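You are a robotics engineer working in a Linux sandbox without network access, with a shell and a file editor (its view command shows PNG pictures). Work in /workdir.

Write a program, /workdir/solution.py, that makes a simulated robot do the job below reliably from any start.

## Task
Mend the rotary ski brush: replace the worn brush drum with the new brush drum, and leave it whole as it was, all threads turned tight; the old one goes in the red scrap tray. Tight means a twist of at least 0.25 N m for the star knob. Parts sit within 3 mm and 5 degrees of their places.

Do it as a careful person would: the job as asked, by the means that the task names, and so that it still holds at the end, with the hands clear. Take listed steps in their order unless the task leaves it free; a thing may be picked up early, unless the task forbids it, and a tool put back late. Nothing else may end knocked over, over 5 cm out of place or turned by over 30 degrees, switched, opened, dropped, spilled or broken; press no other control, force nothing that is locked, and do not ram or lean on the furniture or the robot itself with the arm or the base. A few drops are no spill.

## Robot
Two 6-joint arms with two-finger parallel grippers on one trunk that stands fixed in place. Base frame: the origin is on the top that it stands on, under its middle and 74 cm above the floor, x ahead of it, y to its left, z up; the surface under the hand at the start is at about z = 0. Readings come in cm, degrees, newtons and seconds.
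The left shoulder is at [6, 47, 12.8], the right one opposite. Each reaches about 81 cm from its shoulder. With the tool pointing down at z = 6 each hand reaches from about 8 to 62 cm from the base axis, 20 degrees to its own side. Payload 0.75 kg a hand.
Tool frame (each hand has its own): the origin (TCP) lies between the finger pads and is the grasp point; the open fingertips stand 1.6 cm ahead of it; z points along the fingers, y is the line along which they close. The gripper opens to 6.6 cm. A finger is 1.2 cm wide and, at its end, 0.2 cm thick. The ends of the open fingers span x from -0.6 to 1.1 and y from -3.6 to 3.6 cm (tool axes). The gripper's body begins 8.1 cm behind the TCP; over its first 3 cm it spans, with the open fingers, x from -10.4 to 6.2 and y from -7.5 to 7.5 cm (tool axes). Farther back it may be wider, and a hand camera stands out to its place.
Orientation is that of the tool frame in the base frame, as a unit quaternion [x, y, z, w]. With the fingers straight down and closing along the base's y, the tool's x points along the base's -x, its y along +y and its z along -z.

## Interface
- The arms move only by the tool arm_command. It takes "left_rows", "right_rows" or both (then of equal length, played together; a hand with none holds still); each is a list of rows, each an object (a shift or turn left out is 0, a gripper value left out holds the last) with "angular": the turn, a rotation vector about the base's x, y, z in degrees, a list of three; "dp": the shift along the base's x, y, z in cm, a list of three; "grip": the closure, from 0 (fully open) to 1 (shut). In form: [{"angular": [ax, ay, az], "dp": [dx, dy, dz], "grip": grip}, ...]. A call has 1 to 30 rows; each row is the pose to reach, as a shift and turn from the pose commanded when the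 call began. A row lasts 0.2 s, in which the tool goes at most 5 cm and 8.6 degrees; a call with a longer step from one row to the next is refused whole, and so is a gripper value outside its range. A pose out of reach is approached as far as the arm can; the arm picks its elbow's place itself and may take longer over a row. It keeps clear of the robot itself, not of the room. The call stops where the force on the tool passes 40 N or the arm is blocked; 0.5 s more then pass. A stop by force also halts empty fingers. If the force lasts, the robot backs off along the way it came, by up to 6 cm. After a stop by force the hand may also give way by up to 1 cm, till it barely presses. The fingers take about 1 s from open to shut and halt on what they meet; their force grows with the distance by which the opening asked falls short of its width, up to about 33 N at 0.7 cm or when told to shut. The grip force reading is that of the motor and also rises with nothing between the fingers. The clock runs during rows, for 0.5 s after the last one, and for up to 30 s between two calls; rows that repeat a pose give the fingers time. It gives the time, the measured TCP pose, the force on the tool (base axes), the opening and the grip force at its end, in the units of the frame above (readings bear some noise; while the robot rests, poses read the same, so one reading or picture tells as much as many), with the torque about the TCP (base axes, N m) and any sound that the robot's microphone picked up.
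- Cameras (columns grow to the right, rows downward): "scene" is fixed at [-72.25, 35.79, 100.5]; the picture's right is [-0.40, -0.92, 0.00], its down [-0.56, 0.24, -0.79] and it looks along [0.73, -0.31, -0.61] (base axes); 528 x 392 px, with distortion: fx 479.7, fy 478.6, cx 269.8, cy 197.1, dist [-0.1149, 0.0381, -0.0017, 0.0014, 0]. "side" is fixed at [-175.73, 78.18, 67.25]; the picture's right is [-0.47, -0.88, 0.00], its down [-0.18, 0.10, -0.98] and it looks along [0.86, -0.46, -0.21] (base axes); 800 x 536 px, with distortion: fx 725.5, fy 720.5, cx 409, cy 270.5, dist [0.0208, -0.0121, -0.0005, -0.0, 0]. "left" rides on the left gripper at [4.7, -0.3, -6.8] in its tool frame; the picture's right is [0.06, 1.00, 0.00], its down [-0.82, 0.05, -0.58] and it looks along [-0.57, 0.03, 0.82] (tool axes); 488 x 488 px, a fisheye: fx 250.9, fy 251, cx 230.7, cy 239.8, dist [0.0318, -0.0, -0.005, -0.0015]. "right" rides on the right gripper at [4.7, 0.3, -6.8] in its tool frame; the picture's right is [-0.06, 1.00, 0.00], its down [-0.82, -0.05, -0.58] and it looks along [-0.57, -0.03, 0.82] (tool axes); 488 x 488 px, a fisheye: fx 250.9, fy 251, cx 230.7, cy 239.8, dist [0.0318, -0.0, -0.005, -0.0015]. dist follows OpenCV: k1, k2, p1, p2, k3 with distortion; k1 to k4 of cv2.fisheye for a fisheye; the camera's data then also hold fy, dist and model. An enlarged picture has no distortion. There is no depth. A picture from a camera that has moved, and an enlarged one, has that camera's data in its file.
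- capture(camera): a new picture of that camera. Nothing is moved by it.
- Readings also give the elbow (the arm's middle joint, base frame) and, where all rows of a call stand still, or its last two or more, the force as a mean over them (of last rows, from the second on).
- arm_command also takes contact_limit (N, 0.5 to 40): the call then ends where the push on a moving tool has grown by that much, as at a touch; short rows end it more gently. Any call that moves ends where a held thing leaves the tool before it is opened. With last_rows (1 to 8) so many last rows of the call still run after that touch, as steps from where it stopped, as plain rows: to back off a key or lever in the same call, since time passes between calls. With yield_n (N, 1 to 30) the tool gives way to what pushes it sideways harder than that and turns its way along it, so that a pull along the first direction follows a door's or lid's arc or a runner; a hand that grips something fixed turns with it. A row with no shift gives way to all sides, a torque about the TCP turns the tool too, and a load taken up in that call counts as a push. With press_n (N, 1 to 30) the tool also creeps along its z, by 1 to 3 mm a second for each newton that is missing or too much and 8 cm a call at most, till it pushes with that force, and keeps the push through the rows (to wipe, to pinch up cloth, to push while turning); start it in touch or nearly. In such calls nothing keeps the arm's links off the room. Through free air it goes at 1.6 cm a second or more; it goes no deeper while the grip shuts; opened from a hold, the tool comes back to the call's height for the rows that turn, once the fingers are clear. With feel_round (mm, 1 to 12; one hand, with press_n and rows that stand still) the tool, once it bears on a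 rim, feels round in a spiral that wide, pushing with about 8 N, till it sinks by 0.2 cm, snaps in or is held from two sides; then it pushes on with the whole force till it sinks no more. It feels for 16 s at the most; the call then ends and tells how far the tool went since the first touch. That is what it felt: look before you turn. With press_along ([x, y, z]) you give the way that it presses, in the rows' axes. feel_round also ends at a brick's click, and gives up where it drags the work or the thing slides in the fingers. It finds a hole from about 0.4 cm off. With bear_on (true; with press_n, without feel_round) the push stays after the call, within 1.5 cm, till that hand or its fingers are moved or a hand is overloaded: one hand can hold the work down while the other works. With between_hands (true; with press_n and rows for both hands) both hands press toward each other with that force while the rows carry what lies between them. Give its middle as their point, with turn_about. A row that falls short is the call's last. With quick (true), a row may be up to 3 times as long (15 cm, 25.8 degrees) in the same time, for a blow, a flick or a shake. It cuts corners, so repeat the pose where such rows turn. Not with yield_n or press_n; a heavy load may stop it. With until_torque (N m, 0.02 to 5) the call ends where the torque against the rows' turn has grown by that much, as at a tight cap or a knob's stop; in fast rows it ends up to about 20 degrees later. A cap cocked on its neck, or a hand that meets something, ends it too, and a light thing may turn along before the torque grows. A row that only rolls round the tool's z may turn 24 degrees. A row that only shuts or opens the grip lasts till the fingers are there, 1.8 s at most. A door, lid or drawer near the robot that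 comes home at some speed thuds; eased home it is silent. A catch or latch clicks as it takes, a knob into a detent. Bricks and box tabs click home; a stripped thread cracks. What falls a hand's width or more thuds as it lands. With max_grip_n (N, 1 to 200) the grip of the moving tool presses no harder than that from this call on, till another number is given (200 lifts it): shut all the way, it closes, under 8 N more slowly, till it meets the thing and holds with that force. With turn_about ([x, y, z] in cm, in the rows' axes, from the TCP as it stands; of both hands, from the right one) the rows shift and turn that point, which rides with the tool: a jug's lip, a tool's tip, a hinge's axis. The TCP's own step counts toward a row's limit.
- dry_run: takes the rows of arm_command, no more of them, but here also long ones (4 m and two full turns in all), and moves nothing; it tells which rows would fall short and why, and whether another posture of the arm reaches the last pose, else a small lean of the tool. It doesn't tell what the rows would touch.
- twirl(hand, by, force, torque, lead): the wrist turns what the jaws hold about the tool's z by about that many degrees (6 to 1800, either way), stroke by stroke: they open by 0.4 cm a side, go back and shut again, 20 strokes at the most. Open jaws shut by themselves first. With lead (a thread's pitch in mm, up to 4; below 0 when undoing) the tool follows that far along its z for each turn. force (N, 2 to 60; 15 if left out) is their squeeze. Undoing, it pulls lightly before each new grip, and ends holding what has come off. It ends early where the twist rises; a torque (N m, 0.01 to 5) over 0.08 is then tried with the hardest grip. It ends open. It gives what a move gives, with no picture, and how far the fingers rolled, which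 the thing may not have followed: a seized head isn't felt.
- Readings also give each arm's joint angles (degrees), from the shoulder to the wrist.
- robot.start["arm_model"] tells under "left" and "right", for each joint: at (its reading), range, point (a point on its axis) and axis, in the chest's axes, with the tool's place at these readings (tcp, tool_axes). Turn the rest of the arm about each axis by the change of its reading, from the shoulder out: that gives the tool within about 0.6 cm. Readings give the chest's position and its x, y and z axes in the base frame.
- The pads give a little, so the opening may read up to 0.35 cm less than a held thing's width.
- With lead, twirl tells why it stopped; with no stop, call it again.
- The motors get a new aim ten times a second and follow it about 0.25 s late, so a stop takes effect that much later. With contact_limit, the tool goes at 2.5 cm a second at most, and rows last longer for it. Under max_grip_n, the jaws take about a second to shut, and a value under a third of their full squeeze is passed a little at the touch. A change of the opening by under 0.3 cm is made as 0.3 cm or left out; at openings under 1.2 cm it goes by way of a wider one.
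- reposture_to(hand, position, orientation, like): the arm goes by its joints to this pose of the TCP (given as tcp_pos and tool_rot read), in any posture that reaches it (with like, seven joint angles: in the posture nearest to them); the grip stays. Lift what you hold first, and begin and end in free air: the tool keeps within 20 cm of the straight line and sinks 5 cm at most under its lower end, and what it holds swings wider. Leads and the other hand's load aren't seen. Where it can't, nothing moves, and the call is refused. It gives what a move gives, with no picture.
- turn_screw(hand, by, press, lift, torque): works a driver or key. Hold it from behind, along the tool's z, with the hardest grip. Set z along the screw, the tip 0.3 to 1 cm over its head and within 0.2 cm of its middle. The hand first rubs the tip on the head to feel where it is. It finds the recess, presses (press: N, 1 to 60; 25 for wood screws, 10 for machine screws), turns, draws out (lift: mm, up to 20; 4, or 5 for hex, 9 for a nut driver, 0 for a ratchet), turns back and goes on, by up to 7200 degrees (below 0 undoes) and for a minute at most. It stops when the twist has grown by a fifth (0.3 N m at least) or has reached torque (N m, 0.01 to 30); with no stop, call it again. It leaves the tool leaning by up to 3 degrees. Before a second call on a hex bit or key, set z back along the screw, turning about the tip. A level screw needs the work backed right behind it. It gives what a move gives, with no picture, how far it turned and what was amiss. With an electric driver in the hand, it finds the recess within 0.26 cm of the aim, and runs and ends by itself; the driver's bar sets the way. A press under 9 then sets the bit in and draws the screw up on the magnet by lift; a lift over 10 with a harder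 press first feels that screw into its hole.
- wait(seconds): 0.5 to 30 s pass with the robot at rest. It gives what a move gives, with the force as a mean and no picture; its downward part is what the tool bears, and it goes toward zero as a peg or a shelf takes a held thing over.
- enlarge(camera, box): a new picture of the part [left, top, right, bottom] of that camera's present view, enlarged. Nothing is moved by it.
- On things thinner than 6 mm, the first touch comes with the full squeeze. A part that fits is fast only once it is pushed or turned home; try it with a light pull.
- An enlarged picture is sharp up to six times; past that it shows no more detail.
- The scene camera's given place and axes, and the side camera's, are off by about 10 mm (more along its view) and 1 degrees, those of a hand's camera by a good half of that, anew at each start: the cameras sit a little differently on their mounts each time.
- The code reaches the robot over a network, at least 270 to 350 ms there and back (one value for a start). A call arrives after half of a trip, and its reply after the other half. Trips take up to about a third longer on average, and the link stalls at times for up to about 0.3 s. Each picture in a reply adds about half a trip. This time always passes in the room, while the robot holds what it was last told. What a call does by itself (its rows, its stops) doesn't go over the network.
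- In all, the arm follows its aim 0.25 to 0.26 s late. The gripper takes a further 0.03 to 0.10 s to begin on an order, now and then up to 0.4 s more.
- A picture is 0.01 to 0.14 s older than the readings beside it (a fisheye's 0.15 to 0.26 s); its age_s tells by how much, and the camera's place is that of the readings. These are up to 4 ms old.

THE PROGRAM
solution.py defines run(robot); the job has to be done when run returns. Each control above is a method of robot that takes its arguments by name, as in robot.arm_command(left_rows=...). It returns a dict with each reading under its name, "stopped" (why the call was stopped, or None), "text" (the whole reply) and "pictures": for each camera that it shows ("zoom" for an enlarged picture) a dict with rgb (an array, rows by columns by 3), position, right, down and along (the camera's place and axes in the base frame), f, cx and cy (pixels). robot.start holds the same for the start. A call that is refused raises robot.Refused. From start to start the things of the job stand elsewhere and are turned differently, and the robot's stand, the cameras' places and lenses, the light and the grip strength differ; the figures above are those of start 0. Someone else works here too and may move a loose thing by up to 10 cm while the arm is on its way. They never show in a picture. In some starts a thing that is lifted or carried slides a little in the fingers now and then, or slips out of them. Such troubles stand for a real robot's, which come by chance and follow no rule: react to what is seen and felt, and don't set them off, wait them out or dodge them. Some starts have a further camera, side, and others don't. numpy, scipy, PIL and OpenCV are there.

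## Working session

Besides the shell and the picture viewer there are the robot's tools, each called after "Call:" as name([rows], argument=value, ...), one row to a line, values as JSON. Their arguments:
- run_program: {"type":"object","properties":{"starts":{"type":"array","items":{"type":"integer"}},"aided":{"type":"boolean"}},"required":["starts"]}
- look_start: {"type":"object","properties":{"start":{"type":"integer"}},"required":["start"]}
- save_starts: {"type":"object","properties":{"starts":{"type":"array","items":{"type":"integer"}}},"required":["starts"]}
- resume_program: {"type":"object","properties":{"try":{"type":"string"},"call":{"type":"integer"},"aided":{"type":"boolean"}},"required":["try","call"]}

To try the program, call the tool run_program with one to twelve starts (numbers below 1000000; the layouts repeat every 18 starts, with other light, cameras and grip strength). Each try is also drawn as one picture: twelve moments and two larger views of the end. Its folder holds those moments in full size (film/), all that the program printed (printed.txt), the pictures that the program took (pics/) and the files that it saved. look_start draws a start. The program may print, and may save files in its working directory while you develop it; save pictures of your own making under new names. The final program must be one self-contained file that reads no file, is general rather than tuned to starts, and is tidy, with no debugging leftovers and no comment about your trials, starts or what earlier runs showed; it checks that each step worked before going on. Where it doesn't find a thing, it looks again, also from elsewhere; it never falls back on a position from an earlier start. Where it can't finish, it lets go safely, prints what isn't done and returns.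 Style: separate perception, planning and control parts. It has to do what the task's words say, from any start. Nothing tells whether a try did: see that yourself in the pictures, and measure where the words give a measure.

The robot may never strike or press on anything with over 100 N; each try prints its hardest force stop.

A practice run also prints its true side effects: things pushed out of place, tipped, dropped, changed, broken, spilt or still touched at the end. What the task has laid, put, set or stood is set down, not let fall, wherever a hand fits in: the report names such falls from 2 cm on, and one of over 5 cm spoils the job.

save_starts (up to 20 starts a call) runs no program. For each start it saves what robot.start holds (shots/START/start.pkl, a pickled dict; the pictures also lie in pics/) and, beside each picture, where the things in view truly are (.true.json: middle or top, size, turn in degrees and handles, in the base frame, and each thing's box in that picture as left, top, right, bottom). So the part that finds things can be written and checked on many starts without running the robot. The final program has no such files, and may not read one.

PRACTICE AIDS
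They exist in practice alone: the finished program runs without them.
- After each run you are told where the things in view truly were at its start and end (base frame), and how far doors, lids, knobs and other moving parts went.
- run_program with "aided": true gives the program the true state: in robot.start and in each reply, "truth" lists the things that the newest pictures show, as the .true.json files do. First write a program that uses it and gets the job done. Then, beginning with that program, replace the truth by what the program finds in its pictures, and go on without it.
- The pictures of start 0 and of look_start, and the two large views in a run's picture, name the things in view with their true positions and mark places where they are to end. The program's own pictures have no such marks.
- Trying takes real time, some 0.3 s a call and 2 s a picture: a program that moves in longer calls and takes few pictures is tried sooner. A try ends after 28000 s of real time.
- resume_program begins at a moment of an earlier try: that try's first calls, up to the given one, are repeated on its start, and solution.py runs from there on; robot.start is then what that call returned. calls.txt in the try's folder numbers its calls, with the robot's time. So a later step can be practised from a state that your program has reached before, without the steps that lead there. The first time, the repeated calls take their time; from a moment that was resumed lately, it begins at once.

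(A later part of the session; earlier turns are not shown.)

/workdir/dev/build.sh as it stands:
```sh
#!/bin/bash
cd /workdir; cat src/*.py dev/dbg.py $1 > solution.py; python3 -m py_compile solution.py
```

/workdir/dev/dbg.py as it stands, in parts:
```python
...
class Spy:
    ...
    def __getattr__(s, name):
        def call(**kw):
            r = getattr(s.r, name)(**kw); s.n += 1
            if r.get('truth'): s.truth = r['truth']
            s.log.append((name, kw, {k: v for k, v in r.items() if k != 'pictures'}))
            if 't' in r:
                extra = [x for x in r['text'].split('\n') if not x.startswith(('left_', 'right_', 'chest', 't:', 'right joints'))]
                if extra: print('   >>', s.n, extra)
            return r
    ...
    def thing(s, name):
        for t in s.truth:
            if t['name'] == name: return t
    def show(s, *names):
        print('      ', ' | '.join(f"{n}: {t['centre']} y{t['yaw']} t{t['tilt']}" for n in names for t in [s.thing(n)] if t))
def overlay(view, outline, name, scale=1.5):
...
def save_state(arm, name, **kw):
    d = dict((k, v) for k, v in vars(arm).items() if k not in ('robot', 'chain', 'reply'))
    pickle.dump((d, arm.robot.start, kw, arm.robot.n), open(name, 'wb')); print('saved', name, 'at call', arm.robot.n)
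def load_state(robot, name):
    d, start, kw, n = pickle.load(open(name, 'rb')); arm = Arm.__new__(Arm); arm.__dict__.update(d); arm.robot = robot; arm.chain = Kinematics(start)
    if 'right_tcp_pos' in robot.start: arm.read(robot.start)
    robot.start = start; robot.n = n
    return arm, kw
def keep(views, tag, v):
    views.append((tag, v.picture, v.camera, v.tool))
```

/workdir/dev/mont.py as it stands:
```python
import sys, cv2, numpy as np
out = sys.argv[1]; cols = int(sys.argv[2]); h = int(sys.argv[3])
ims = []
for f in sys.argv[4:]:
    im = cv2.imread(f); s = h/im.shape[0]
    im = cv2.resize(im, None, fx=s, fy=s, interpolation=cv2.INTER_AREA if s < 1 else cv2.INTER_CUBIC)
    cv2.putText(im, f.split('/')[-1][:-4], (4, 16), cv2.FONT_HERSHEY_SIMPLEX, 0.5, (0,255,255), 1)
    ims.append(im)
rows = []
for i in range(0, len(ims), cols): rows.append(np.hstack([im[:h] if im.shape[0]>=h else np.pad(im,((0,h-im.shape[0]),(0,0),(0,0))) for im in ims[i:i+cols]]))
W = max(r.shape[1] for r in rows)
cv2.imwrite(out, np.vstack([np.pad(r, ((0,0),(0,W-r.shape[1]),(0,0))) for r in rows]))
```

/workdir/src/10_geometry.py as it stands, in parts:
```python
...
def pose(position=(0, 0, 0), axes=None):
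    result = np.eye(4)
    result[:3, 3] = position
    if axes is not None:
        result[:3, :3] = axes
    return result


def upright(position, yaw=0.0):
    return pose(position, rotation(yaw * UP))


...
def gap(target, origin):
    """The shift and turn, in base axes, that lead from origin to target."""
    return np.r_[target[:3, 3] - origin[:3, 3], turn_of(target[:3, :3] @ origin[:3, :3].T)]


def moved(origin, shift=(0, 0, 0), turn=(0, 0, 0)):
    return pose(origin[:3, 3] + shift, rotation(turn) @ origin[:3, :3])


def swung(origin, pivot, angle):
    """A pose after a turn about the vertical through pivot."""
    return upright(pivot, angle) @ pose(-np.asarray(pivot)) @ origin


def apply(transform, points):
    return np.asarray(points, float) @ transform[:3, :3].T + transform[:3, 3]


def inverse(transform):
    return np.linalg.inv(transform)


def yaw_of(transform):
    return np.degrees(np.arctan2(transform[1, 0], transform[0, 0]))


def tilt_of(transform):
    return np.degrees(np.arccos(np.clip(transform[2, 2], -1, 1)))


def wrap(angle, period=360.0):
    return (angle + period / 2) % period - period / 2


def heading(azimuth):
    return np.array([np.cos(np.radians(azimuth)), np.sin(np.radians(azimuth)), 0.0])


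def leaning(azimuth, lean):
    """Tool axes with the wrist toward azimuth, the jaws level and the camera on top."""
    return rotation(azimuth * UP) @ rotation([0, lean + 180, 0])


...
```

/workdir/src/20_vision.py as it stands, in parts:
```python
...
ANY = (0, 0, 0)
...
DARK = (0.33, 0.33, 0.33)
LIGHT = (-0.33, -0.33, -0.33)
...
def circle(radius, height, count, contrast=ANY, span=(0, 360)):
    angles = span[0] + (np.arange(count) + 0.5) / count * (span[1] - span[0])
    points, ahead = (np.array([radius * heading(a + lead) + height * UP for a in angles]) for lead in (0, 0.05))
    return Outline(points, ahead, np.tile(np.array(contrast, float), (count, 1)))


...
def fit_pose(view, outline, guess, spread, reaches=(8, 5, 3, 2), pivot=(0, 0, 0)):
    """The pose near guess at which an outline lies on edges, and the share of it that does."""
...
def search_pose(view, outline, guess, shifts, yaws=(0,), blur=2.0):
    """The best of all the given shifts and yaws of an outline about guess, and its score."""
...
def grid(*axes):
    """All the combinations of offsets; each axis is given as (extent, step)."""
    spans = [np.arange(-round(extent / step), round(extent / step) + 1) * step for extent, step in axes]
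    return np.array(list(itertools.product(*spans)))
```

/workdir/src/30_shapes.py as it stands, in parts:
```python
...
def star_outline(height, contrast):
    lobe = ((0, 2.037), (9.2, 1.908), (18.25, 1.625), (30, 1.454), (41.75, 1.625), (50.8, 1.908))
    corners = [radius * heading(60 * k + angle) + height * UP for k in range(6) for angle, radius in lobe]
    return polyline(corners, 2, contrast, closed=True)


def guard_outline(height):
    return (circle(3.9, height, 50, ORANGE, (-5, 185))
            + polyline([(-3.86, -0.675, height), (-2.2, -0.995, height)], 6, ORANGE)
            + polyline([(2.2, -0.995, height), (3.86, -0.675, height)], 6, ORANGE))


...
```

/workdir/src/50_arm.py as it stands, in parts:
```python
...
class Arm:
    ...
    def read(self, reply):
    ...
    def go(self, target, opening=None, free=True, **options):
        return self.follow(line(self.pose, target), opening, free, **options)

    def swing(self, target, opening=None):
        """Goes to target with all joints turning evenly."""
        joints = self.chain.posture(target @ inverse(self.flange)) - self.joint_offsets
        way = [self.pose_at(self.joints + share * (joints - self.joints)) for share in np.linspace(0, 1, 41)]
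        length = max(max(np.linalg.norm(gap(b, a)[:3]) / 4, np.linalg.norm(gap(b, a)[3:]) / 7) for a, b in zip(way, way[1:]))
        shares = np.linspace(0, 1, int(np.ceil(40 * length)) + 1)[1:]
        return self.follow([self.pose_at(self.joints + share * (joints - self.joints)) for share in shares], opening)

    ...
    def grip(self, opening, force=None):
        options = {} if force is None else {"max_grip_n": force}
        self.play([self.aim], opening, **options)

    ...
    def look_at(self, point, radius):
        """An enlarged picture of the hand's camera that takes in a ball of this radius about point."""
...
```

Call:
run_program(starts=[0,2,4,7,9,10,12,15,16,19,26,31], aided=true)

```text
start 0: the program ran to its end; ended at 10 s after 6 calls; force stops 0; side effects: none; picture: runs/018_start0/film.png
truly, at the start (base frame, cm): new brush drum middle [12.2, 0.0, 3.5], turned -148.0 degrees; clamp disc middle [3.5, -16.3, 10.4], turned -45.0 degrees; dust guard middle [4.4, -15.4, 7.8], turned -45.0 degrees; star knob middle [3.5, -16.3, 13.5], turned -45.0 degrees; worn brush drum middle [3.5, -16.3, 6.3], turned -45.0 degrees; scrap top [31.1, -26.8, 0.4], turned 177.0 degrees; red scrap tray middle [31.1, -26.8, 1.5], turned 177.0 degrees
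truly, at the end (base frame, cm): new brush drum middle [12.2, 0.0, 3.5], turned -148.0 degrees; clamp disc middle [3.5, -16.3, 10.4], turned -45.0 degrees; dust guard middle [4.4, -15.4, 7.8], turned -45.0 degrees; star knob middle [3.5, -16.3, 13.5], turned -45.0 degrees; worn brush drum middle [3.5, -16.3, 6.3], turned -45.0 degrees; scrap top [31.1, -26.8, 0.4], turned 177.0 degrees; brush stand middle [3.5, -16.3, 6.6], turned -45.0 degrees; red scrap tray middle [31.1, -26.8, 1.5], turned 177.0 degrees; leaflet middle [45.2, -7.3, 13.3], turned -51.0 degrees
fingers 0.9051724137931034 [-0.19 -0.08  0.41  0.01 -0.23  0.06] [ 33.08 -45.22  31.47]
   >> 1 ['right hand out of reach, approached as far as the arm can: row 11 (row 11: joint 5 at its end (1 is at the shoulder); short by 0.5 cm and 3.0 degrees)']
[-0.31  0.27 -0.25 -1.42 -1.51  2.12] [0. 0. 0. 0. 0. 0.]
[ 0.16 -0.23 -0.38 -0.88  0.38 -0.27] [ 0.14 -0.3  -0.12  0.61 -0.26 -0.17]
[ 0.02  0.08  0.24  0.39 -0.1  -0.73] [ 0.21 -0.18 -0.01  0.61 -0.11 -0.47]

start 2: the program ran to its end; ended at 11 s after 6 calls; force stops 0; side effects: none; picture: runs/018_start2/film.png
truly, at the start (base frame, cm): new brush drum middle [49.7, -30.4, 3.5], turned 180.0 degrees; clamp disc middle [10.6, -16.3, 10.4], turned -45.0 degrees; dust guard middle [11.5, -15.4, 7.8], turned -45.0 degrees; star knob middle [10.6, -16.3, 13.5], turned -45.0 degrees; worn brush drum middle [10.6, -16.3, 6.3], turned -45.0 degrees; scrap top [34.3, -25.2, 0.4], turned 67.0 degrees; red scrap tray middle [34.3, -25.2, 1.5], turned 67.0 degrees; brush stand middle [10.6, -16.3, 6.6], turned -45.0 degrees; leaflet middle [56.9, -8.5, 13.3], turned -54.0 degrees
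truly, at the end (base frame, cm): new brush drum middle [49.7, -30.4, 3.5], turned 180.0 degrees; clamp disc middle [10.6, -16.3, 10.4], turned -45.0 degrees; dust guard middle [11.5, -15.4, 7.8], turned -45.0 degrees; star knob middle [10.6, -16.3, 13.5], turned -45.0 degrees; worn brush drum middle [10.6, -16.3, 6.3], turned -45.0 degrees; scrap top [34.3, -25.2, 0.4], turned 67.0 degrees; brush stand middle [10.6, -16.3, 6.6], turned -45.0 degrees; red scrap tray middle [34.3, -25.2, 1.5], turned 67.0 degrees
fingers 0.8620689655172413 [ 0.15  0.37 -0.83 -0.08 -0.03  0.2 ] [ 29.02 -30.24  33.21]
[ 0.01 -0.11 -0.37 -0.39  0.12 -0.69] [ 0.06  0.18 -0.58  0.28  0.44  0.01]
[ 0.06  0.17 -0.37 -1.21  0.56  0.36] [-0.12 -0.14 -0.28  0.52  0.18 -0.18]
[ 0.02  0.06  0.2  -0.31 -0.23 -0.37] [-0.17 -0.17 -0.13  0.52  0.13 -0.37]

start 4: the program ran to its end; ended at 10 s after 6 calls; force stops 0; side effects: none; picture: runs/018_start4/film.png
truly, at the start (base frame, cm): new brush drum middle [17.5, -20.1, 3.5], turned 9.0 degrees; clamp disc middle [3.5, -16.3, 10.4], turned -45.0 degrees; dust guard middle [4.4, -15.4, 7.8], turned -45.0 degrees; star knob middle [3.5, -16.3, 13.5], turned -45.0 degrees; worn brush drum middle [3.5, -16.3, 6.3], turned -45.0 degrees; scrap top [52.3, -27.9, 0.4], turned 60.0 degrees; red scrap tray middle [52.3, -27.9, 1.5], turned 60.0 degrees; leaflet middle [32.8, 7.0, 13.3], turned -36.0 degrees
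truly, at the end (base frame, cm): new brush drum middle [17.5, -20.1, 3.5], turned 9.0 degrees; clamp disc middle [3.5, -16.3, 10.4], turned -45.0 degrees; dust guard middle [4.4, -15.4, 7.8], turned -45.0 degrees; star knob middle [3.5, -16.3, 13.5], turned -45.0 degrees; worn brush drum middle [3.5, -16.3, 6.3], turned -45.0 degrees; scrap top [52.3, -27.9, 0.4], turned 60.0 degrees; brush stand middle [3.5, -16.3, 6.6], turned -45.0 degrees; leaflet middle [32.8, 7.0, 13.3], turned -36.0 degrees
fingers 0.9655172413793104 [-0.33  0.01  0.21 -0.1  -0.04  0.2 ] [ 32.69 -49.94  30.09]
   >> 1 ['right hand out of reach, approached as far as the arm can: row 11 (row 11: joint 5 at its end (1 is at the shoulder); short by 0.4 cm and 3.0 degrees)']
[-0.18 -0.06 -0.3  -1.2  -1.63  2.04] [0. 0. 0. 0. 0. 0.]
[ 0.08 -0.06 -0.54 -1.12  0.78 -0.16] [-0.15 -0.56 -0.07  0.62 -0.36 -0.46]
[ 0.06  0.03  0.32  0.63 -0.39 -0.69] [-0.04 -0.36  0.06  0.62 -0.19 -0.66]

start 7: the program ran to its end; ended at 11 s after 6 calls; force stops 0; side effects: none; picture: runs/018_start7/film.png
truly, at the start (base frame, cm): new brush drum middle [15.4, -35.8, 3.5], turned 41.0 degrees; clamp disc middle [10.6, -16.3, 10.4], turned -45.0 degrees; dust guard middle [11.5, -15.4, 7.8], turned -45.0 degrees; star knob middle [10.6, -16.3, 13.5], turned -45.0 degrees; worn brush drum middle [10.6, -16.3, 6.3], turned -45.0 degrees; scrap top [33.3, -10.6, 0.4], turned -18.0 degrees
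truly, at the end (base frame, cm): new brush drum middle [15.4, -35.8, 3.5], turned 41.0 degrees; clamp disc middle [10.6, -16.3, 10.4], turned -45.0 degrees; dust guard middle [11.5, -15.4, 7.8], turned -45.0 degrees; star knob middle [10.6, -16.3, 13.5], turned -45.0 degrees; worn brush drum middle [10.6, -16.3, 6.3], turned -45.0 degrees; scrap top [33.3, -10.6, 0.4], turned -18.0 degrees; brush stand middle [10.6, -16.3, 6.6], turned -45.0 degrees; red scrap tray middle [33.3, -10.6, 1.5], turned -18.0 degrees
fingers 0.9137931034482759 [-0.09 -0.32 -0.06  0.02 -0.06  0.02] [ 28.09 -42.29  34.77]
[-0.03  0.   -0.52 -0.64  0.44 -0.24] [-0.11  0.13 -0.64  0.47  0.38  0.1 ]
[ 0.15  0.17 -0.4  -1.04  0.76 -0.04] [-0.24 -0.2  -0.38  0.64  0.18 -0.16]
[ 0.11  0.17  0.17 -0.33  0.05 -0.37] [-0.26 -0.32 -0.17  0.64  0.11 -0.35]

start 9: the program ran to its end; ended at 10 s after 6 calls; force stops 0; side effects: none; picture: runs/018_start9/film.png
truly, at the start (base frame, cm): new brush drum middle [46.7, -31.5, 3.5], turned 107.0 degrees; clamp disc middle [10.6, -16.3, 10.4], turned -45.0 degrees; dust guard middle [11.5, -15.4, 7.8], turned -45.0 degrees; star knob middle [10.6, -16.3, 13.5], turned -45.0 degrees; worn brush drum middle [10.6, -16.3, 6.3], turned -45.0 degrees; scrap top [33.0, -19.4, 0.4], turned 17.0 degrees; red scrap tray middle [33.0, -19.4, 1.5], turned 17.0 degrees; brush stand middle [10.6, -16.3, 6.6], turned -45.0 degrees
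truly, at the end (base frame, cm): new brush drum middle [46.7, -31.5, 3.5], turned 107.0 degrees; clamp disc middle [10.6, -16.3, 10.4], turned -45.0 degrees; dust guard middle [11.5, -15.4, 7.8], turned -45.0 degrees; star knob middle [10.6, -16.3, 13.5], turned -45.0 degrees; worn brush drum middle [10.6, -16.3, 6.3], turned -45.0 degrees; scrap top [33.0, -19.4, 0.4], turned 17.0 degrees; brush stand middle [10.6, -16.3, 6.6], turned -45.0 degrees; red scrap tray middle [33.0, -19.4, 1.5], turned 17.0 degrees
fingers 0.8620689655172413 [ 0.11 -0.88 -0.19  0.01 -0.    0.06] [ 29.31 -37.65  27.3 ]
[ 0.1   0.04 -0.51 -0.59  0.09 -0.35] [-0.12  0.11 -0.57  0.42  0.52  0.1 ]
[ 0.26  0.25 -0.51 -1.35  0.77  0.47] [-0.3  -0.42 -0.09  0.67  0.18 -0.09]
[ 0.1   0.01  0.08 -0.38 -0.03 -0.42] [-0.29 -0.46  0.01  0.67  0.13 -0.24]

start 10: the program ran to its end; ended at 10 s after 6 calls; force stops 0; side effects: none; picture: runs/018_start10/film.png
truly, at the start (base frame, cm): new brush drum middle [54.5, -29.7, 3.5], turned 87.0 degrees; clamp disc middle [10.6, -16.3, 10.4], turned -45.0 degrees; dust guard middle [11.5, -15.4, 7.8], turned -45.0 degrees; star knob middle [10.6, -16.3, 13.5], turned -45.0 degrees; worn brush drum middle [10.6, -16.3, 6.3], turned -45.0 degrees; scrap top [29.5, -37.1, 0.4], turned -179.0 degrees; red scrap tray middle [29.5, -37.1, 1.5], turned -179.0 degrees
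truly, at the end (base frame, cm): new brush drum middle [54.5, -29.7, 3.5], turned 87.0 degrees; clamp disc middle [10.6, -16.3, 10.4], turned -45.0 degrees; dust guard middle [11.5, -15.4, 7.8], turned -45.0 degrees; star knob middle [10.6, -16.3, 13.5], turned -45.0 degrees; worn brush drum middle [10.6, -16.3, 6.3], turned -45.0 degrees; scrap top [29.5, -37.1, 0.4], turned -179.0 degrees; brush stand middle [10.6, -16.3, 6.6], turned -45.0 degrees; red scrap tray middle [29.5, -37.1, 1.5], turned -179.0 degrees
fingers 0.7931034482758621 [ 0.75 -0.03 -0.58 -0.04 -0.11  0.05] [ 36.54 -46.67  32.2 ]
   >> 1 ['right hand out of reach, approached as far as the arm can: row 11 (row 11: joint 5 at its end (1 is at the shoulder); short by 0.4 cm and 3.0 degrees)']
[-0.2   0.15 -0.27 -1.45 -1.54  1.88] [0. 0. 0. 0. 0. 0.]
[ 0.07 -0.03 -0.28 -0.86  0.28 -0.06] [-0.18 -0.39  0.22  0.61 -0.31 -0.35]
[ 0.05 -0.04  0.21  0.36  0.09 -0.4 ] [-0.02 -0.3   0.28  0.61 -0.33 -0.43]

start 12: the program ran to its end; ended at 11 s after 6 calls; force stops 0; side effects: none; picture: runs/018_start12/film.png
truly, at the start (base frame, cm): new brush drum middle [28.7, -13.3, 3.5], turned 94.0 degrees; clamp disc middle [10.6, -16.3, 10.4], turned -45.0 degrees; dust guard middle [11.5, -15.4, 7.8], turned -45.0 degrees; star knob middle [10.6, -16.3, 13.5], turned -45.0 degrees; worn brush drum middle [10.6, -16.3, 6.3], turned -45.0 degrees; scrap top [33.2, -28.0, 0.4], turned -155.0 degrees; red scrap tray middle [33.2, -28.0, 1.5], turned -155.0 degrees
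truly, at the end (base frame, cm): new brush drum middle [28.7, -13.3, 3.5], turned 94.0 degrees; clamp disc middle [10.6, -16.3, 10.4], turned -45.0 degrees; dust guard middle [11.5, -15.4, 7.8], turned -45.0 degrees; star knob middle [10.6, -16.3, 13.5], turned -45.0 degrees; worn brush drum middle [10.6, -16.3, 6.3], turned -45.0 degrees; scrap top [33.2, -28.0, 0.4], turned -155.0 degrees; brush stand middle [10.6, -16.3, 6.6], turned -45.0 degrees; red scrap tray middle [33.2, -28.0, 1.5], turned -155.0 degrees; leaflet middle [48.9, 0.4, 13.3], turned -47.0 degrees
fingers 0.9137931034482759 [-0.17 -0.06 -0.4  -0.05 -0.14  0.05] [ 36.82 -44.46  27.23]
   >> 1 ['right hand out of reach, approached as far as the arm can: row 12 (row 12: joint 5 at its end (1 is at the shoulder); short by 0.5 cm and 2.0 degrees)']
[-0.05  0.23 -0.38 -1.37 -0.94  1.43] [0. 0. 0. 0. 0. 0.]
[ 0.3  -0.02 -0.39 -0.87  0.3  -0.12] [-0.06 -0.79  0.55  0.62 -0.32 -0.26]
[-0.07 -0.23  0.29  0.62 -0.36 -0.62] [ 0.12 -0.34  0.38  0.62 -0.18 -0.35]

start 15: the program ran to its end; ended at 11 s after 6 calls; force stops 0; side effects: none; picture: runs/018_start15/film.png
truly, at the start (base frame, cm): new brush drum middle [33.0, -26.3, 3.5], turned -31.0 degrees; clamp disc middle [7.1, -12.7, 10.4], turned -45.0 degrees; dust guard middle [7.9, -11.9, 7.8], turned -45.0 degrees; star knob middle [7.1, -12.7, 13.5], turned -45.0 degrees; worn brush drum middle [7.1, -12.7, 6.3], turned -45.0 degrees; scrap top [20.5, -33.1, 0.4], turned -32.0 degrees; red scrap tray middle [20.5, -33.1, 1.5], turned -32.0 degrees; brush stand middle [7.1, -12.7, 6.6], turned -45.0 degrees; leaflet middle [39.1, 2.8, 13.3], turned -34.0 degrees
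truly, at the end (base frame, cm): new brush drum middle [33.0, -26.3, 3.5], turned -31.0 degrees; clamp disc middle [7.1, -12.7, 10.4], turned -45.0 degrees; dust guard middle [7.9, -11.9, 7.8], turned -45.0 degrees; star knob middle [7.1, -12.7, 13.5], turned -45.0 degrees; worn brush drum middle [7.1, -12.7, 6.3], turned -45.0 degrees; scrap top [20.5, -33.1, 0.4], turned -32.0 degrees; brush stand middle [7.1, -12.7, 6.6], turned -45.0 degrees; red scrap tray middle [20.5, -33.1, 1.5], turned -32.0 degrees; leaflet middle [39.1, 2.8, 13.3], turned -34.0 degrees
fingers 0.9310344827586207 [-0.57  0.42 -0.02  0.06 -0.18 -0.  ] [ 26.26 -36.06  27.32]
[ 0.25 -0.1  -0.53 -0.66  0.17 -0.44] [-0.06 -0.11 -0.27  0.43  0.41  0.05]
[ 0.02  0.14 -0.41 -1.15  0.87  0.24] [-0.21 -0.41 -0.05  0.61  0.14 -0.17]
[-0.02  0.03  0.13 -0.33  0.06 -0.02] [-0.25 -0.47  0.07  0.61  0.04 -0.29]

start 16: the program ran to its end; ended at 10 s after 6 calls; force stops 0; side effects: none; picture: runs/018_start16/film.png
truly, at the start (base frame, cm): new brush drum middle [6.1, -32.8, 3.5], turned -57.0 degrees; clamp disc middle [7.1, -12.7, 10.4], turned -45.0 degrees; dust guard middle [7.9, -11.9, 7.8], turned -45.0 degrees; star knob middle [7.1, -12.7, 13.5], turned -45.0 degrees; worn brush drum middle [7.1, -12.7, 6.3], turned -45.0 degrees; scrap top [26.9, -20.1, 0.4], turned -141.0 degrees; red scrap tray middle [26.9, -20.1, 1.5], turned -141.0 degrees
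truly, at the end (base frame, cm): new brush drum middle [6.1, -32.8, 3.5], turned -57.0 degrees; clamp disc middle [7.1, -12.7, 10.4], turned -45.0 degrees; dust guard middle [7.9, -11.9, 7.8], turned -45.0 degrees; star knob middle [7.1, -12.7, 13.5], turned -45.0 degrees; worn brush drum middle [7.1, -12.7, 6.3], turned -45.0 degrees; scrap top [26.9, -20.1, 0.4], turned -141.0 degrees; brush stand middle [7.1, -12.7, 6.6], turned -45.0 degrees; red scrap tray middle [26.9, -20.1, 1.5], turned -141.0 degrees; leaflet middle [49.2, -1.3, 13.3], turned -57.0 degrees
fingers 0.7672413793103449 [-0.71  0.26  0.5  -0.16 -0.07  0.34] [ 30.46 -32.99  35.53]
[-0.08 -0.12 -0.34 -0.67  0.05 -0.63] [ 0.02  0.29 -0.65  0.43  0.45  0.06]
[-0.14  0.17 -0.24 -1.33  0.7   0.23] [-0.21  0.05 -0.39  0.68  0.15 -0.27]
[ 0.14 -0.02  0.1  -0.28 -0.11 -0.47] [-0.17  0.03 -0.3   0.68  0.1  -0.39]

start 19: the program ran to its end; ended at 10 s after 6 calls; force stops 0; side effects: none; picture: runs/018_start19/film.png
truly, at the start (base frame, cm): new brush drum middle [32.2, -25.2, 3.5], turned 38.0 degrees; clamp disc middle [7.1, -12.7, 10.4], turned -45.0 degrees; dust guard middle [7.9, -11.9, 7.8], turned -45.0 degrees; star knob middle [7.1, -12.7, 13.5], turned -45.0 degrees; worn brush drum middle [7.1, -12.7, 6.3], turned -45.0 degrees; scrap top [19.6, -33.8, 0.4], turned -115.0 degrees; red scrap tray middle [19.6, -33.8, 1.5], turned -115.0 degrees
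truly, at the end (base frame, cm): new brush drum middle [32.2, -25.2, 3.5], turned 38.0 degrees; clamp disc middle [7.1, -12.7, 10.4], turned -45.0 degrees; dust guard middle [7.9, -11.9, 7.8], turned -45.0 degrees; star knob middle [7.1, -12.7, 13.5], turned -45.0 degrees; worn brush drum middle [7.1, -12.7, 6.3], turned -45.0 degrees; scrap top [19.6, -33.8, 0.4], turned -115.0 degrees; brush stand middle [7.1, -12.7, 6.6], turned -45.0 degrees; red scrap tray middle [19.6, -33.8, 1.5], turned -115.0 degrees; leaflet middle [40.2, 1.2, 13.3], turned -66.0 degrees
fingers 0.9655172413793104 [-0.25  0.21  0.17 -0.21 -0.05  0.17] [ 30.01 -47.01  31.77]
   >> 1 ['right hand out of reach, approached as far as the arm can: row 11 (row 11: joint 5 at its end (1 is at the shoulder); short by 0.6 cm and 3.0 degrees)']
[-0.38  0.07 -0.3  -1.31 -1.37  2.02] [0. 0. 0. 0. 0. 0.]
[ 0.14 -0.02 -0.46 -0.81  0.29  0.02] [-0.14 -0.47 -0.04  0.61 -0.09 -0.04]
[ 0.    0.02  0.3   0.32 -0.25 -0.71] [-0.09 -0.31  0.1   0.61  0.   -0.38]

start 26: the program ran to its end; ended at 11 s after 6 calls; force stops 0; side effects: none; picture: runs/018_start26/film.png
truly, at the start (base frame, cm): new brush drum middle [15.8, -29.5, 3.5], turned -105.0 degrees; clamp disc middle [10.6, -16.3, 10.4], turned -45.0 degrees; dust guard middle [11.5, -15.4, 7.8], turned -45.0 degrees; star knob middle [10.6, -16.3, 13.5], turned -45.0 degrees; worn brush drum middle [10.6, -16.3, 6.3], turned -45.0 degrees; scrap top [37.4, -26.5, 0.4], turned -165.0 degrees; red scrap tray middle [37.4, -26.5, 1.5], turned -165.0 degrees; leaflet middle [52.2, -4.5, 13.3], turned -40.0 degrees
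truly, at the end (base frame, cm): new brush drum middle [15.8, -29.5, 3.5], turned -105.0 degrees; clamp disc middle [10.6, -16.3, 10.4], turned -45.0 degrees; dust guard middle [11.5, -15.4, 7.8], turned -45.0 degrees; star knob middle [10.6, -16.3, 13.5], turned -45.0 degrees; worn brush drum middle [10.6, -16.3, 6.3], turned -45.0 degrees; scrap top [37.4, -26.5, 0.4], turned -165.0 degrees; brush stand middle [10.6, -16.3, 6.6], turned -45.0 degrees; red scrap tray middle [37.4, -26.5, 1.5], turned -165.0 degrees
fingers 0.9310344827586207 [ 0.08 -0.44  0.32 -0.08 -0.16  0.08] [ 40.43 -42.77  27.24]
   >> 1 ['right hand out of reach, approached as far as the arm can: row 12 (row 12: joint 5 at its end (1 is at the shoulder); short by 0.5 cm and 2.0 degrees)']
[ 0.21  0.25 -0.35 -1.6  -1.52  1.64] [0. 0. 0. 0. 0. 0.]
[ 0.18  0.02 -0.66 -0.81  0.57 -0.12] [-0.11 -0.58 -0.35  0.51  0.12 -0.06]
[ 0.01 -0.11  0.51  0.54 -0.09 -0.52] [ 0.08 -0.37 -0.09  0.51 -0.02 -0.29]

start 31: the program ran to its end; ended at 10 s after 6 calls; force stops 0; side effects: none; picture: runs/018_start31/film.png
truly, at the start (base frame, cm): new brush drum middle [48.0, -27.9, 3.5], turned 111.0 degrees; clamp disc middle [10.6, -16.3, 10.4], turned -45.0 degrees; dust guard middle [11.5, -15.4, 7.8], turned -45.0 degrees; star knob middle [10.6, -16.3, 13.5], turned -45.0 degrees; worn brush drum middle [10.6, -16.3, 6.3], turned -45.0 degrees; scrap top [23.4, -30.3, 0.4], turned -27.0 degrees; red scrap tray middle [23.4, -30.3, 1.5], turned -27.0 degrees; brush stand middle [10.6, -16.3, 6.6], turned -45.0 degrees; leaflet middle [53.7, -2.5, 13.3], turned -46.0 degrees
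truly, at the end (base frame, cm): new brush drum middle [48.0, -27.9, 3.5], turned 111.0 degrees; clamp disc middle [10.6, -16.3, 10.4], turned -45.0 degrees; dust guard middle [11.5, -15.4, 7.8], turned -45.0 degrees; star knob middle [10.6, -16.3, 13.5], turned -45.0 degrees; worn brush drum middle [10.6, -16.3, 6.3], turned -45.0 degrees; scrap top [23.4, -30.3, 0.4], turned -27.0 degrees; brush stand middle [10.6, -16.3, 6.6], turned -45.0 degrees; red scrap tray middle [23.4, -30.3, 1.5], turned -27.0 degrees
fingers 0.9396551724137931 [ 0.33 -0.29 -0.21 -0.15 -0.09  0.27] [ 28.65 -30.54  32.61]
[ 0.83 -0.01 -0.73 -0.67 -1.95 -1.85] [ 0.    0.21 -0.74  0.42  1.77  0.1 ]
[-0.31 -0.06 -0.29 -1.5   1.49  0.76] [-0.14 -0.06 -0.5   0.57  1.17 -0.15]
[-0.01 -0.2   0.38 -0.68  0.35  0.1 ] [-0.11 -0.12 -0.26  0.57  0.83 -0.32]
```

```bash
cd /workdir; python3 dev/mont.py tmp/m.png 6 300 $(for d in runs/018_*; do ls $d/pics/*right.png | tail -3; done)
```

```text
(no output)
```

View /workdir/tmp/m.png

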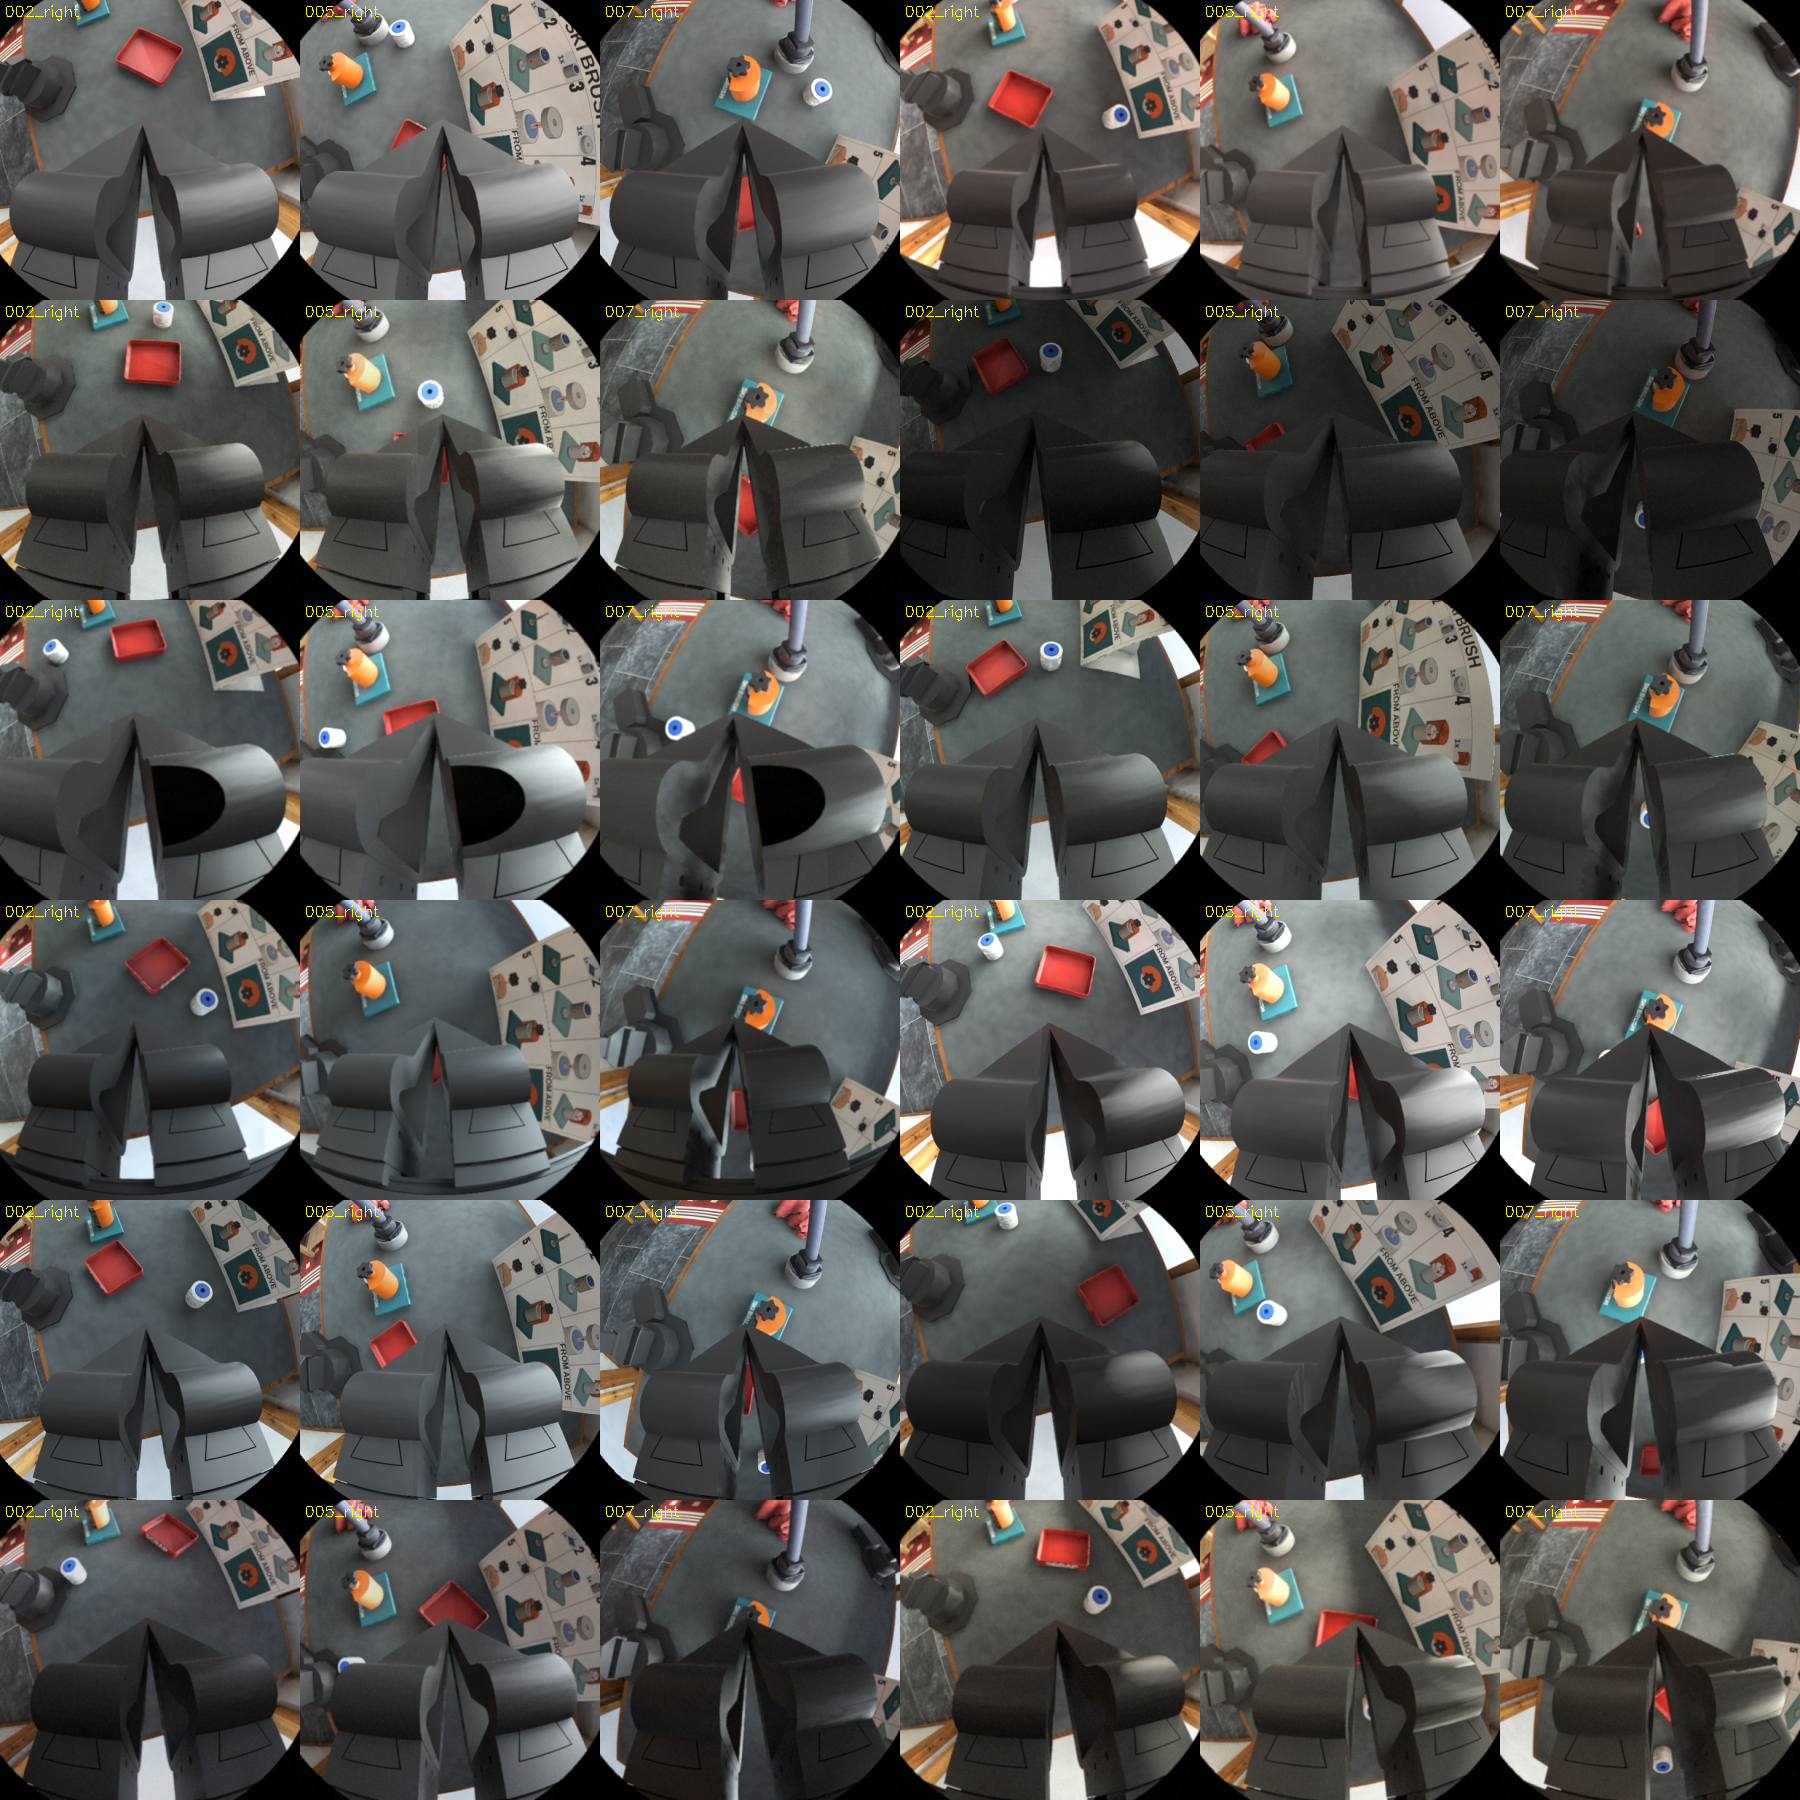

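```bash
cd /workdir
cat > dev/e16.py <<'E'
DISC = circle(2.18, 1.19, 60, LIGHT) + circle(0.47, 1.2, 20, DARK)
GUARD = guard_outline(8.08) + circle(0.445, 9.2, 20, ANY)
KNOB = star_outline(2.22, DARK)
def run(robot):
    robot = Spy(robot); arm, kw = load_state(robot, '/workdir/runs/017_start3/state.pkl'); stand = kw['stand']
    arm.grip(0); arm.aim = arm.joints + arm.sag + [0,.3,.3,0,0,0]; arm.lessons[:] = 1; views = []
    S = apply(stand, [0,0,13.2]); y0 = yaw_of(stand); L = 42
    cal = lambda p: swung(pose(np.r_[p[:2], 0]), [6,-47,0], 1.6)[:3,3]
    def rep(tag, tgt, name):
        t = robot.thing(name); s = robot.thing('brush stand')
        print(tag, 'err', gap(arm.pose, tgt)[:3], 'F', arm.force, 'w', arm.opening, '|', t['centre'], t['yaw'], t['tilt'], t['foot_top_z'][0], '|', s['centre'][:2], s['yaw'], s['tilt'])
    def hand(axis, z, az, back=0.0): return pose(np.r_[axis[:2], z] + back*heading(az), leaning(az, L))
    def fetch(name, outline, p, z, top, back, yaws, az_of):
        P = cal(p); arm.go(moved(arm.pose, [0,0,21-arm.pose[2,3]])); arm.swing(hand(P, 21, -90), 6.6); arm.go(hand(P, z+4, -90)); v = arm.look_at(P+[0,0,top], 5); keep(views, 'table '+name, v)
        g, sc = search_pose(v, outline, upright(P), grid((2,.1),(2,.1),(0,1)), yaws, blur=2.5)
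        T, q = fit_pose(v, outline, g, (1,1,.3,.1,.1,10 if len(yaws) > 1 else .01), (8,5,3,2), (0,0,top)); print(name, sc, q, T[:3,3], yaw_of(T))
        az = az_of(yaw_of(T)); G = hand(T[:3,3], T[2,3]+z, az, back)
        arm.go(moved(G, [0,0,1.2])); arm.go(G); rep('at', G, name); arm.grip(0); rep('grip', G, name)
        held = inverse(arm.pose) @ T
        arm.go(moved(G, [0,0,22-z])); arm.swing(hand(S, 24 if 'guard' in name else 17, -14 if 'knob' not in name else y0+60, back))
        v = arm.look_at(apply(arm.pose @ held, [0,0,top]), 4.5); keep(views, 'held '+name, v)
        T, q = fit_pose(v, outline, v.tool @ held, (.5,.5,.2,.5,.5,5 if len(yaws) > 1 else .01), (12,8,5,3,2), (0,0,top)); print('held', q, gap(T, v.tool@held), tilt_of(T))
        return inverse(v.tool) @ T, yaw_of(T)
    def to(goal, held, **kw): arm.go(goal @ inverse(held), **kw)
    def settle(goal, held):
        for i in range(4):
            to(goal, held)
            if np.linalg.norm(gap(goal, arm.pose@held)[:2]) < 0.06: break
    arm.go(moved(arm.pose, [0,0,-0.15]), free=False); arm.grip(6.6)
    held, yaw = fetch('clamp disc', DISC, (31.4,-54.9), 1.55, 1.2, 0.6, (0,), lambda y: -95)
    for off in (0.3, 0.22, 0.15):
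        g = upright(S + [0, off, 0.3], yaw); settle(g, held); rep(f'over {off}', g@inverse(held), 'clamp disc')
        g = moved(g, [0,0,-0.75]); to(g, held, free=False); rep('  down', g@inverse(held), 'clamp disc')
        to(moved(g, [0,0,1]), held, free=False)
    g = upright(S + [0.3, 0, 0.2], yaw); settle(g, held)
    r = robot.arm_command(right_rows=[{}]*3, press_n=6, press_along=[0,0,-1], feel_round=5); arm.read(r); rep('felt', g@inverse(held), 'clamp disc'); print(r['t'])
    arm.aim = arm.joints + arm.sag; arm.lessons[:] = 1
    for z in (12, 11, 9.7): g = upright(np.r_[S[:2], z], yaw); to(g, held, free=False); rep(f'z {z}', g@inverse(held), 'clamp disc')
    arm.grip(5.4)
    held, yaw = fetch('dust guard', GUARD, (50.3,-50.6), 9.6, 8.5, 0.85, np.arange(-140,-95,5), lambda y: y + (-14 - y0))
    g = upright(S + [0,0,0.4-7.8], y0); to(moved(g, [0,0,2]), held); settle(g, held); rep('over', g@inverse(held), 'dust guard'); keep(views, 'bore guard', arm.look_at(S, 1.5))
    for z in (4.8, 4, 3.1): g = upright(np.r_[S[:2], z], y0); to(g, held, free=False); rep(f'z {z}', g@inverse(held), 'dust guard')
    to(upright(np.r_[S[:2], 3.3], y0), held, free=False); arm.grip(3.2); rep('let go', g@inverse(held), 'dust guard')
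    held, yaw = fetch('star knob', KNOB, (36.4,-48.3), 1.7, 2.2, 0.0, np.arange(0,60,5), lambda y: -90 + wrap(y+90, 60))
    g = upright(S + [0,0,0.4], yaw); settle(g, held); rep('over', g@inverse(held), 'star knob'); keep(views, 'bore knob', arm.look_at(S, 1.5))
    save_state(arm, 'state.pkl', stand=stand, held=held, yaw=yaw)
    pickle.dump(views, open('views.pkl', 'wb'))
E
dev/build.sh dev/e16.py
```

```text
(no output)
```

Call:
resume_program(try="017_start3", call=293, aided=true)

```text
start 3: the program crashed; ended at 535 s after 9 calls; force stops 0; side effects: none; picture: runs/019_start3/film.png
truly, at the start (base frame, cm): new brush drum middle [16.2, -36.3, 3.5], turned 112.0 degrees; clamp disc middle [3.5, -16.3, 10.4], turned -45.0 degrees; dust guard middle [4.4, -15.4, 7.8], turned -45.0 degrees; star knob middle [3.5, -16.3, 13.5], turned -45.0 degrees; worn brush drum middle [3.5, -16.3, 6.3], turned -45.0 degrees; scrap top [24.4, -24.6, 0.4], turned 66.0 degrees; red scrap tray middle [24.4, -24.6, 1.5], turned 66.0 degrees; leaflet middle [41.3, -4.0, 13.3], turned -38.0 degrees; brush stand middle [3.5, -16.3, 6.6], turned -45.0 degrees
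truly, at the end (base frame, cm): new brush drum middle [3.4, -16.3, 6.3], turned 76.0 degrees; clamp disc middle [31.4, -54.9, 0.6], turned -129.0 degrees; dust guard middle [50.9, -51.2, 4.6], turned -117.0 degrees; star knob middle [36.4, -48.3, 1.2], turned -152.0 degrees; worn brush drum middle [24.5, -24.4, 3.9], turned -44.0 degrees; scrap top [24.4, -24.6, 0.4], turned 66.0 degrees; red scrap tray middle [24.4, -24.6, 1.5], turned 66.0 degrees
clamp disc 0.9904692769050598 0.825 [ 30.84 -54.37  -0.03] -1.0076265112342737e-07
Traceback (most recent call last):
  File "solution.py", line 604, in run
    held, yaw = fetch('clamp disc', DISC, (31.4,-54.9), 1.55, 1.2, 0.6, (0,), lambda y: -95)
                ~~~~~^^^^^^^^^^^^^^^^^^^^^^^^^^^^^^^^^^^^^^^^^^^^^^^^^^^^^^^^^^^^^^^^^^^^^^^
  File "solution.py", line 592, in fetch
    arm.go(moved(G, [0,0,1.2])); arm.go(G); rep('at', G, name); arm.grip(0); rep('grip', G, name)
                                            ~~~^^^^^^^^^^^^^^^
  File "solution.py", line 585, in rep
    print(tag, 'err', gap(arm.pose, tgt)[:3], 'F', arm.force, 'w', arm.opening, '|', t['centre'], t['yaw'], t['tilt'], t['foot_top_z'][0], '|', s['centre'][:2], s['yaw'], s['tilt'])
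                                                                                                                                                ~^^^^^^^^^^
TypeError: 'NoneType' object is not subscriptable
```

```bash
cd /workdir; R=$(ls -d runs/* | tail -1); cut -c1-300 $R/printed.txt | head -24; python3 dev/mont.py tmp/m.png 4 400 $R/pics/*zoom.png; tail -1 $R/calls.txt
```

```text
clamp disc 0.9904692769050598 0.825 [ 30.84 -54.37  -0.03] -1.0076265112342737e-07
Traceback (most recent call last):
  File "solution.py", line 604, in run
    held, yaw = fetch('clamp disc', DISC, (31.4,-54.9), 1.55, 1.2, 0.6, (0,), lambda y: -95)
                ~~~~~^^^^^^^^^^^^^^^^^^^^^^^^^^^^^^^^^^^^^^^^^^^^^^^^^^^^^^^^^^^^^^^^^^^^^^^
  File "solution.py", line 592, in fetch
    arm.go(moved(G, [0,0,1.2])); arm.go(G); rep('at', G, name); arm.grip(0); rep('grip', G, name)
                                            ~~~^^^^^^^^^^^^^^^
  File "solution.py", line 585, in rep
    print(tag, 'err', gap(arm.pose, tgt)[:3], 'F', arm.force, 'w', arm.opening, '|', t['centre'], t['yaw'], t['tilt'], t['foot_top_z'][0], '|', s['centre'][:2], s['yaw'], s['tilt'])
                                                                                                                                                ~^^^^^^^^^^
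TypeError: 'NoneType' object is not subscriptable
302 534.6 s arm_command
```

View /workdir/tmp/m.png

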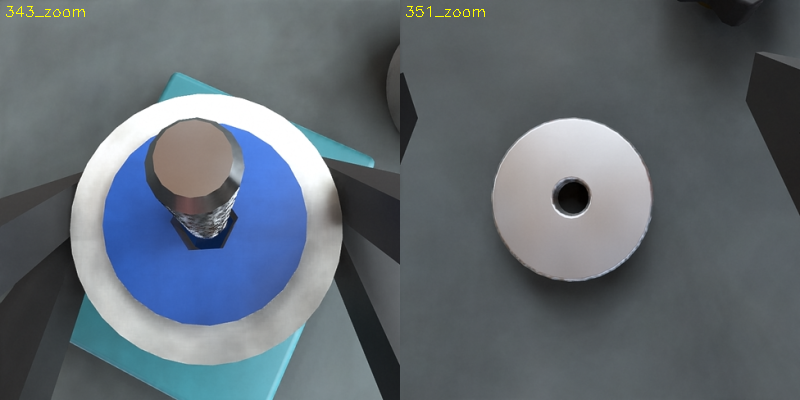

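```bash
cd /workdir; python3 - <<'E'
s=open('dev/dbg.py').read()
s=s.replace("if r.get('truth'): s.truth = r['truth']","if r.get('truth'): s.truth = r['truth'] + [dict(t, stale=True) for t in s.truth if t['name'] not in [u['name'] for u in r['truth']]]")
s=s.replace("            if t['name'] == name: return t\n","            if t['name'] == name: return t\n        return dict(name=name, centre=[0,0,0], yaw=0, tilt=0, foot_top_z=[0,0], stale=True)\n")
open('dev/dbg.py','w').write(s)
E
dev/build.sh dev/e16.py
```

```text
(no output)
```

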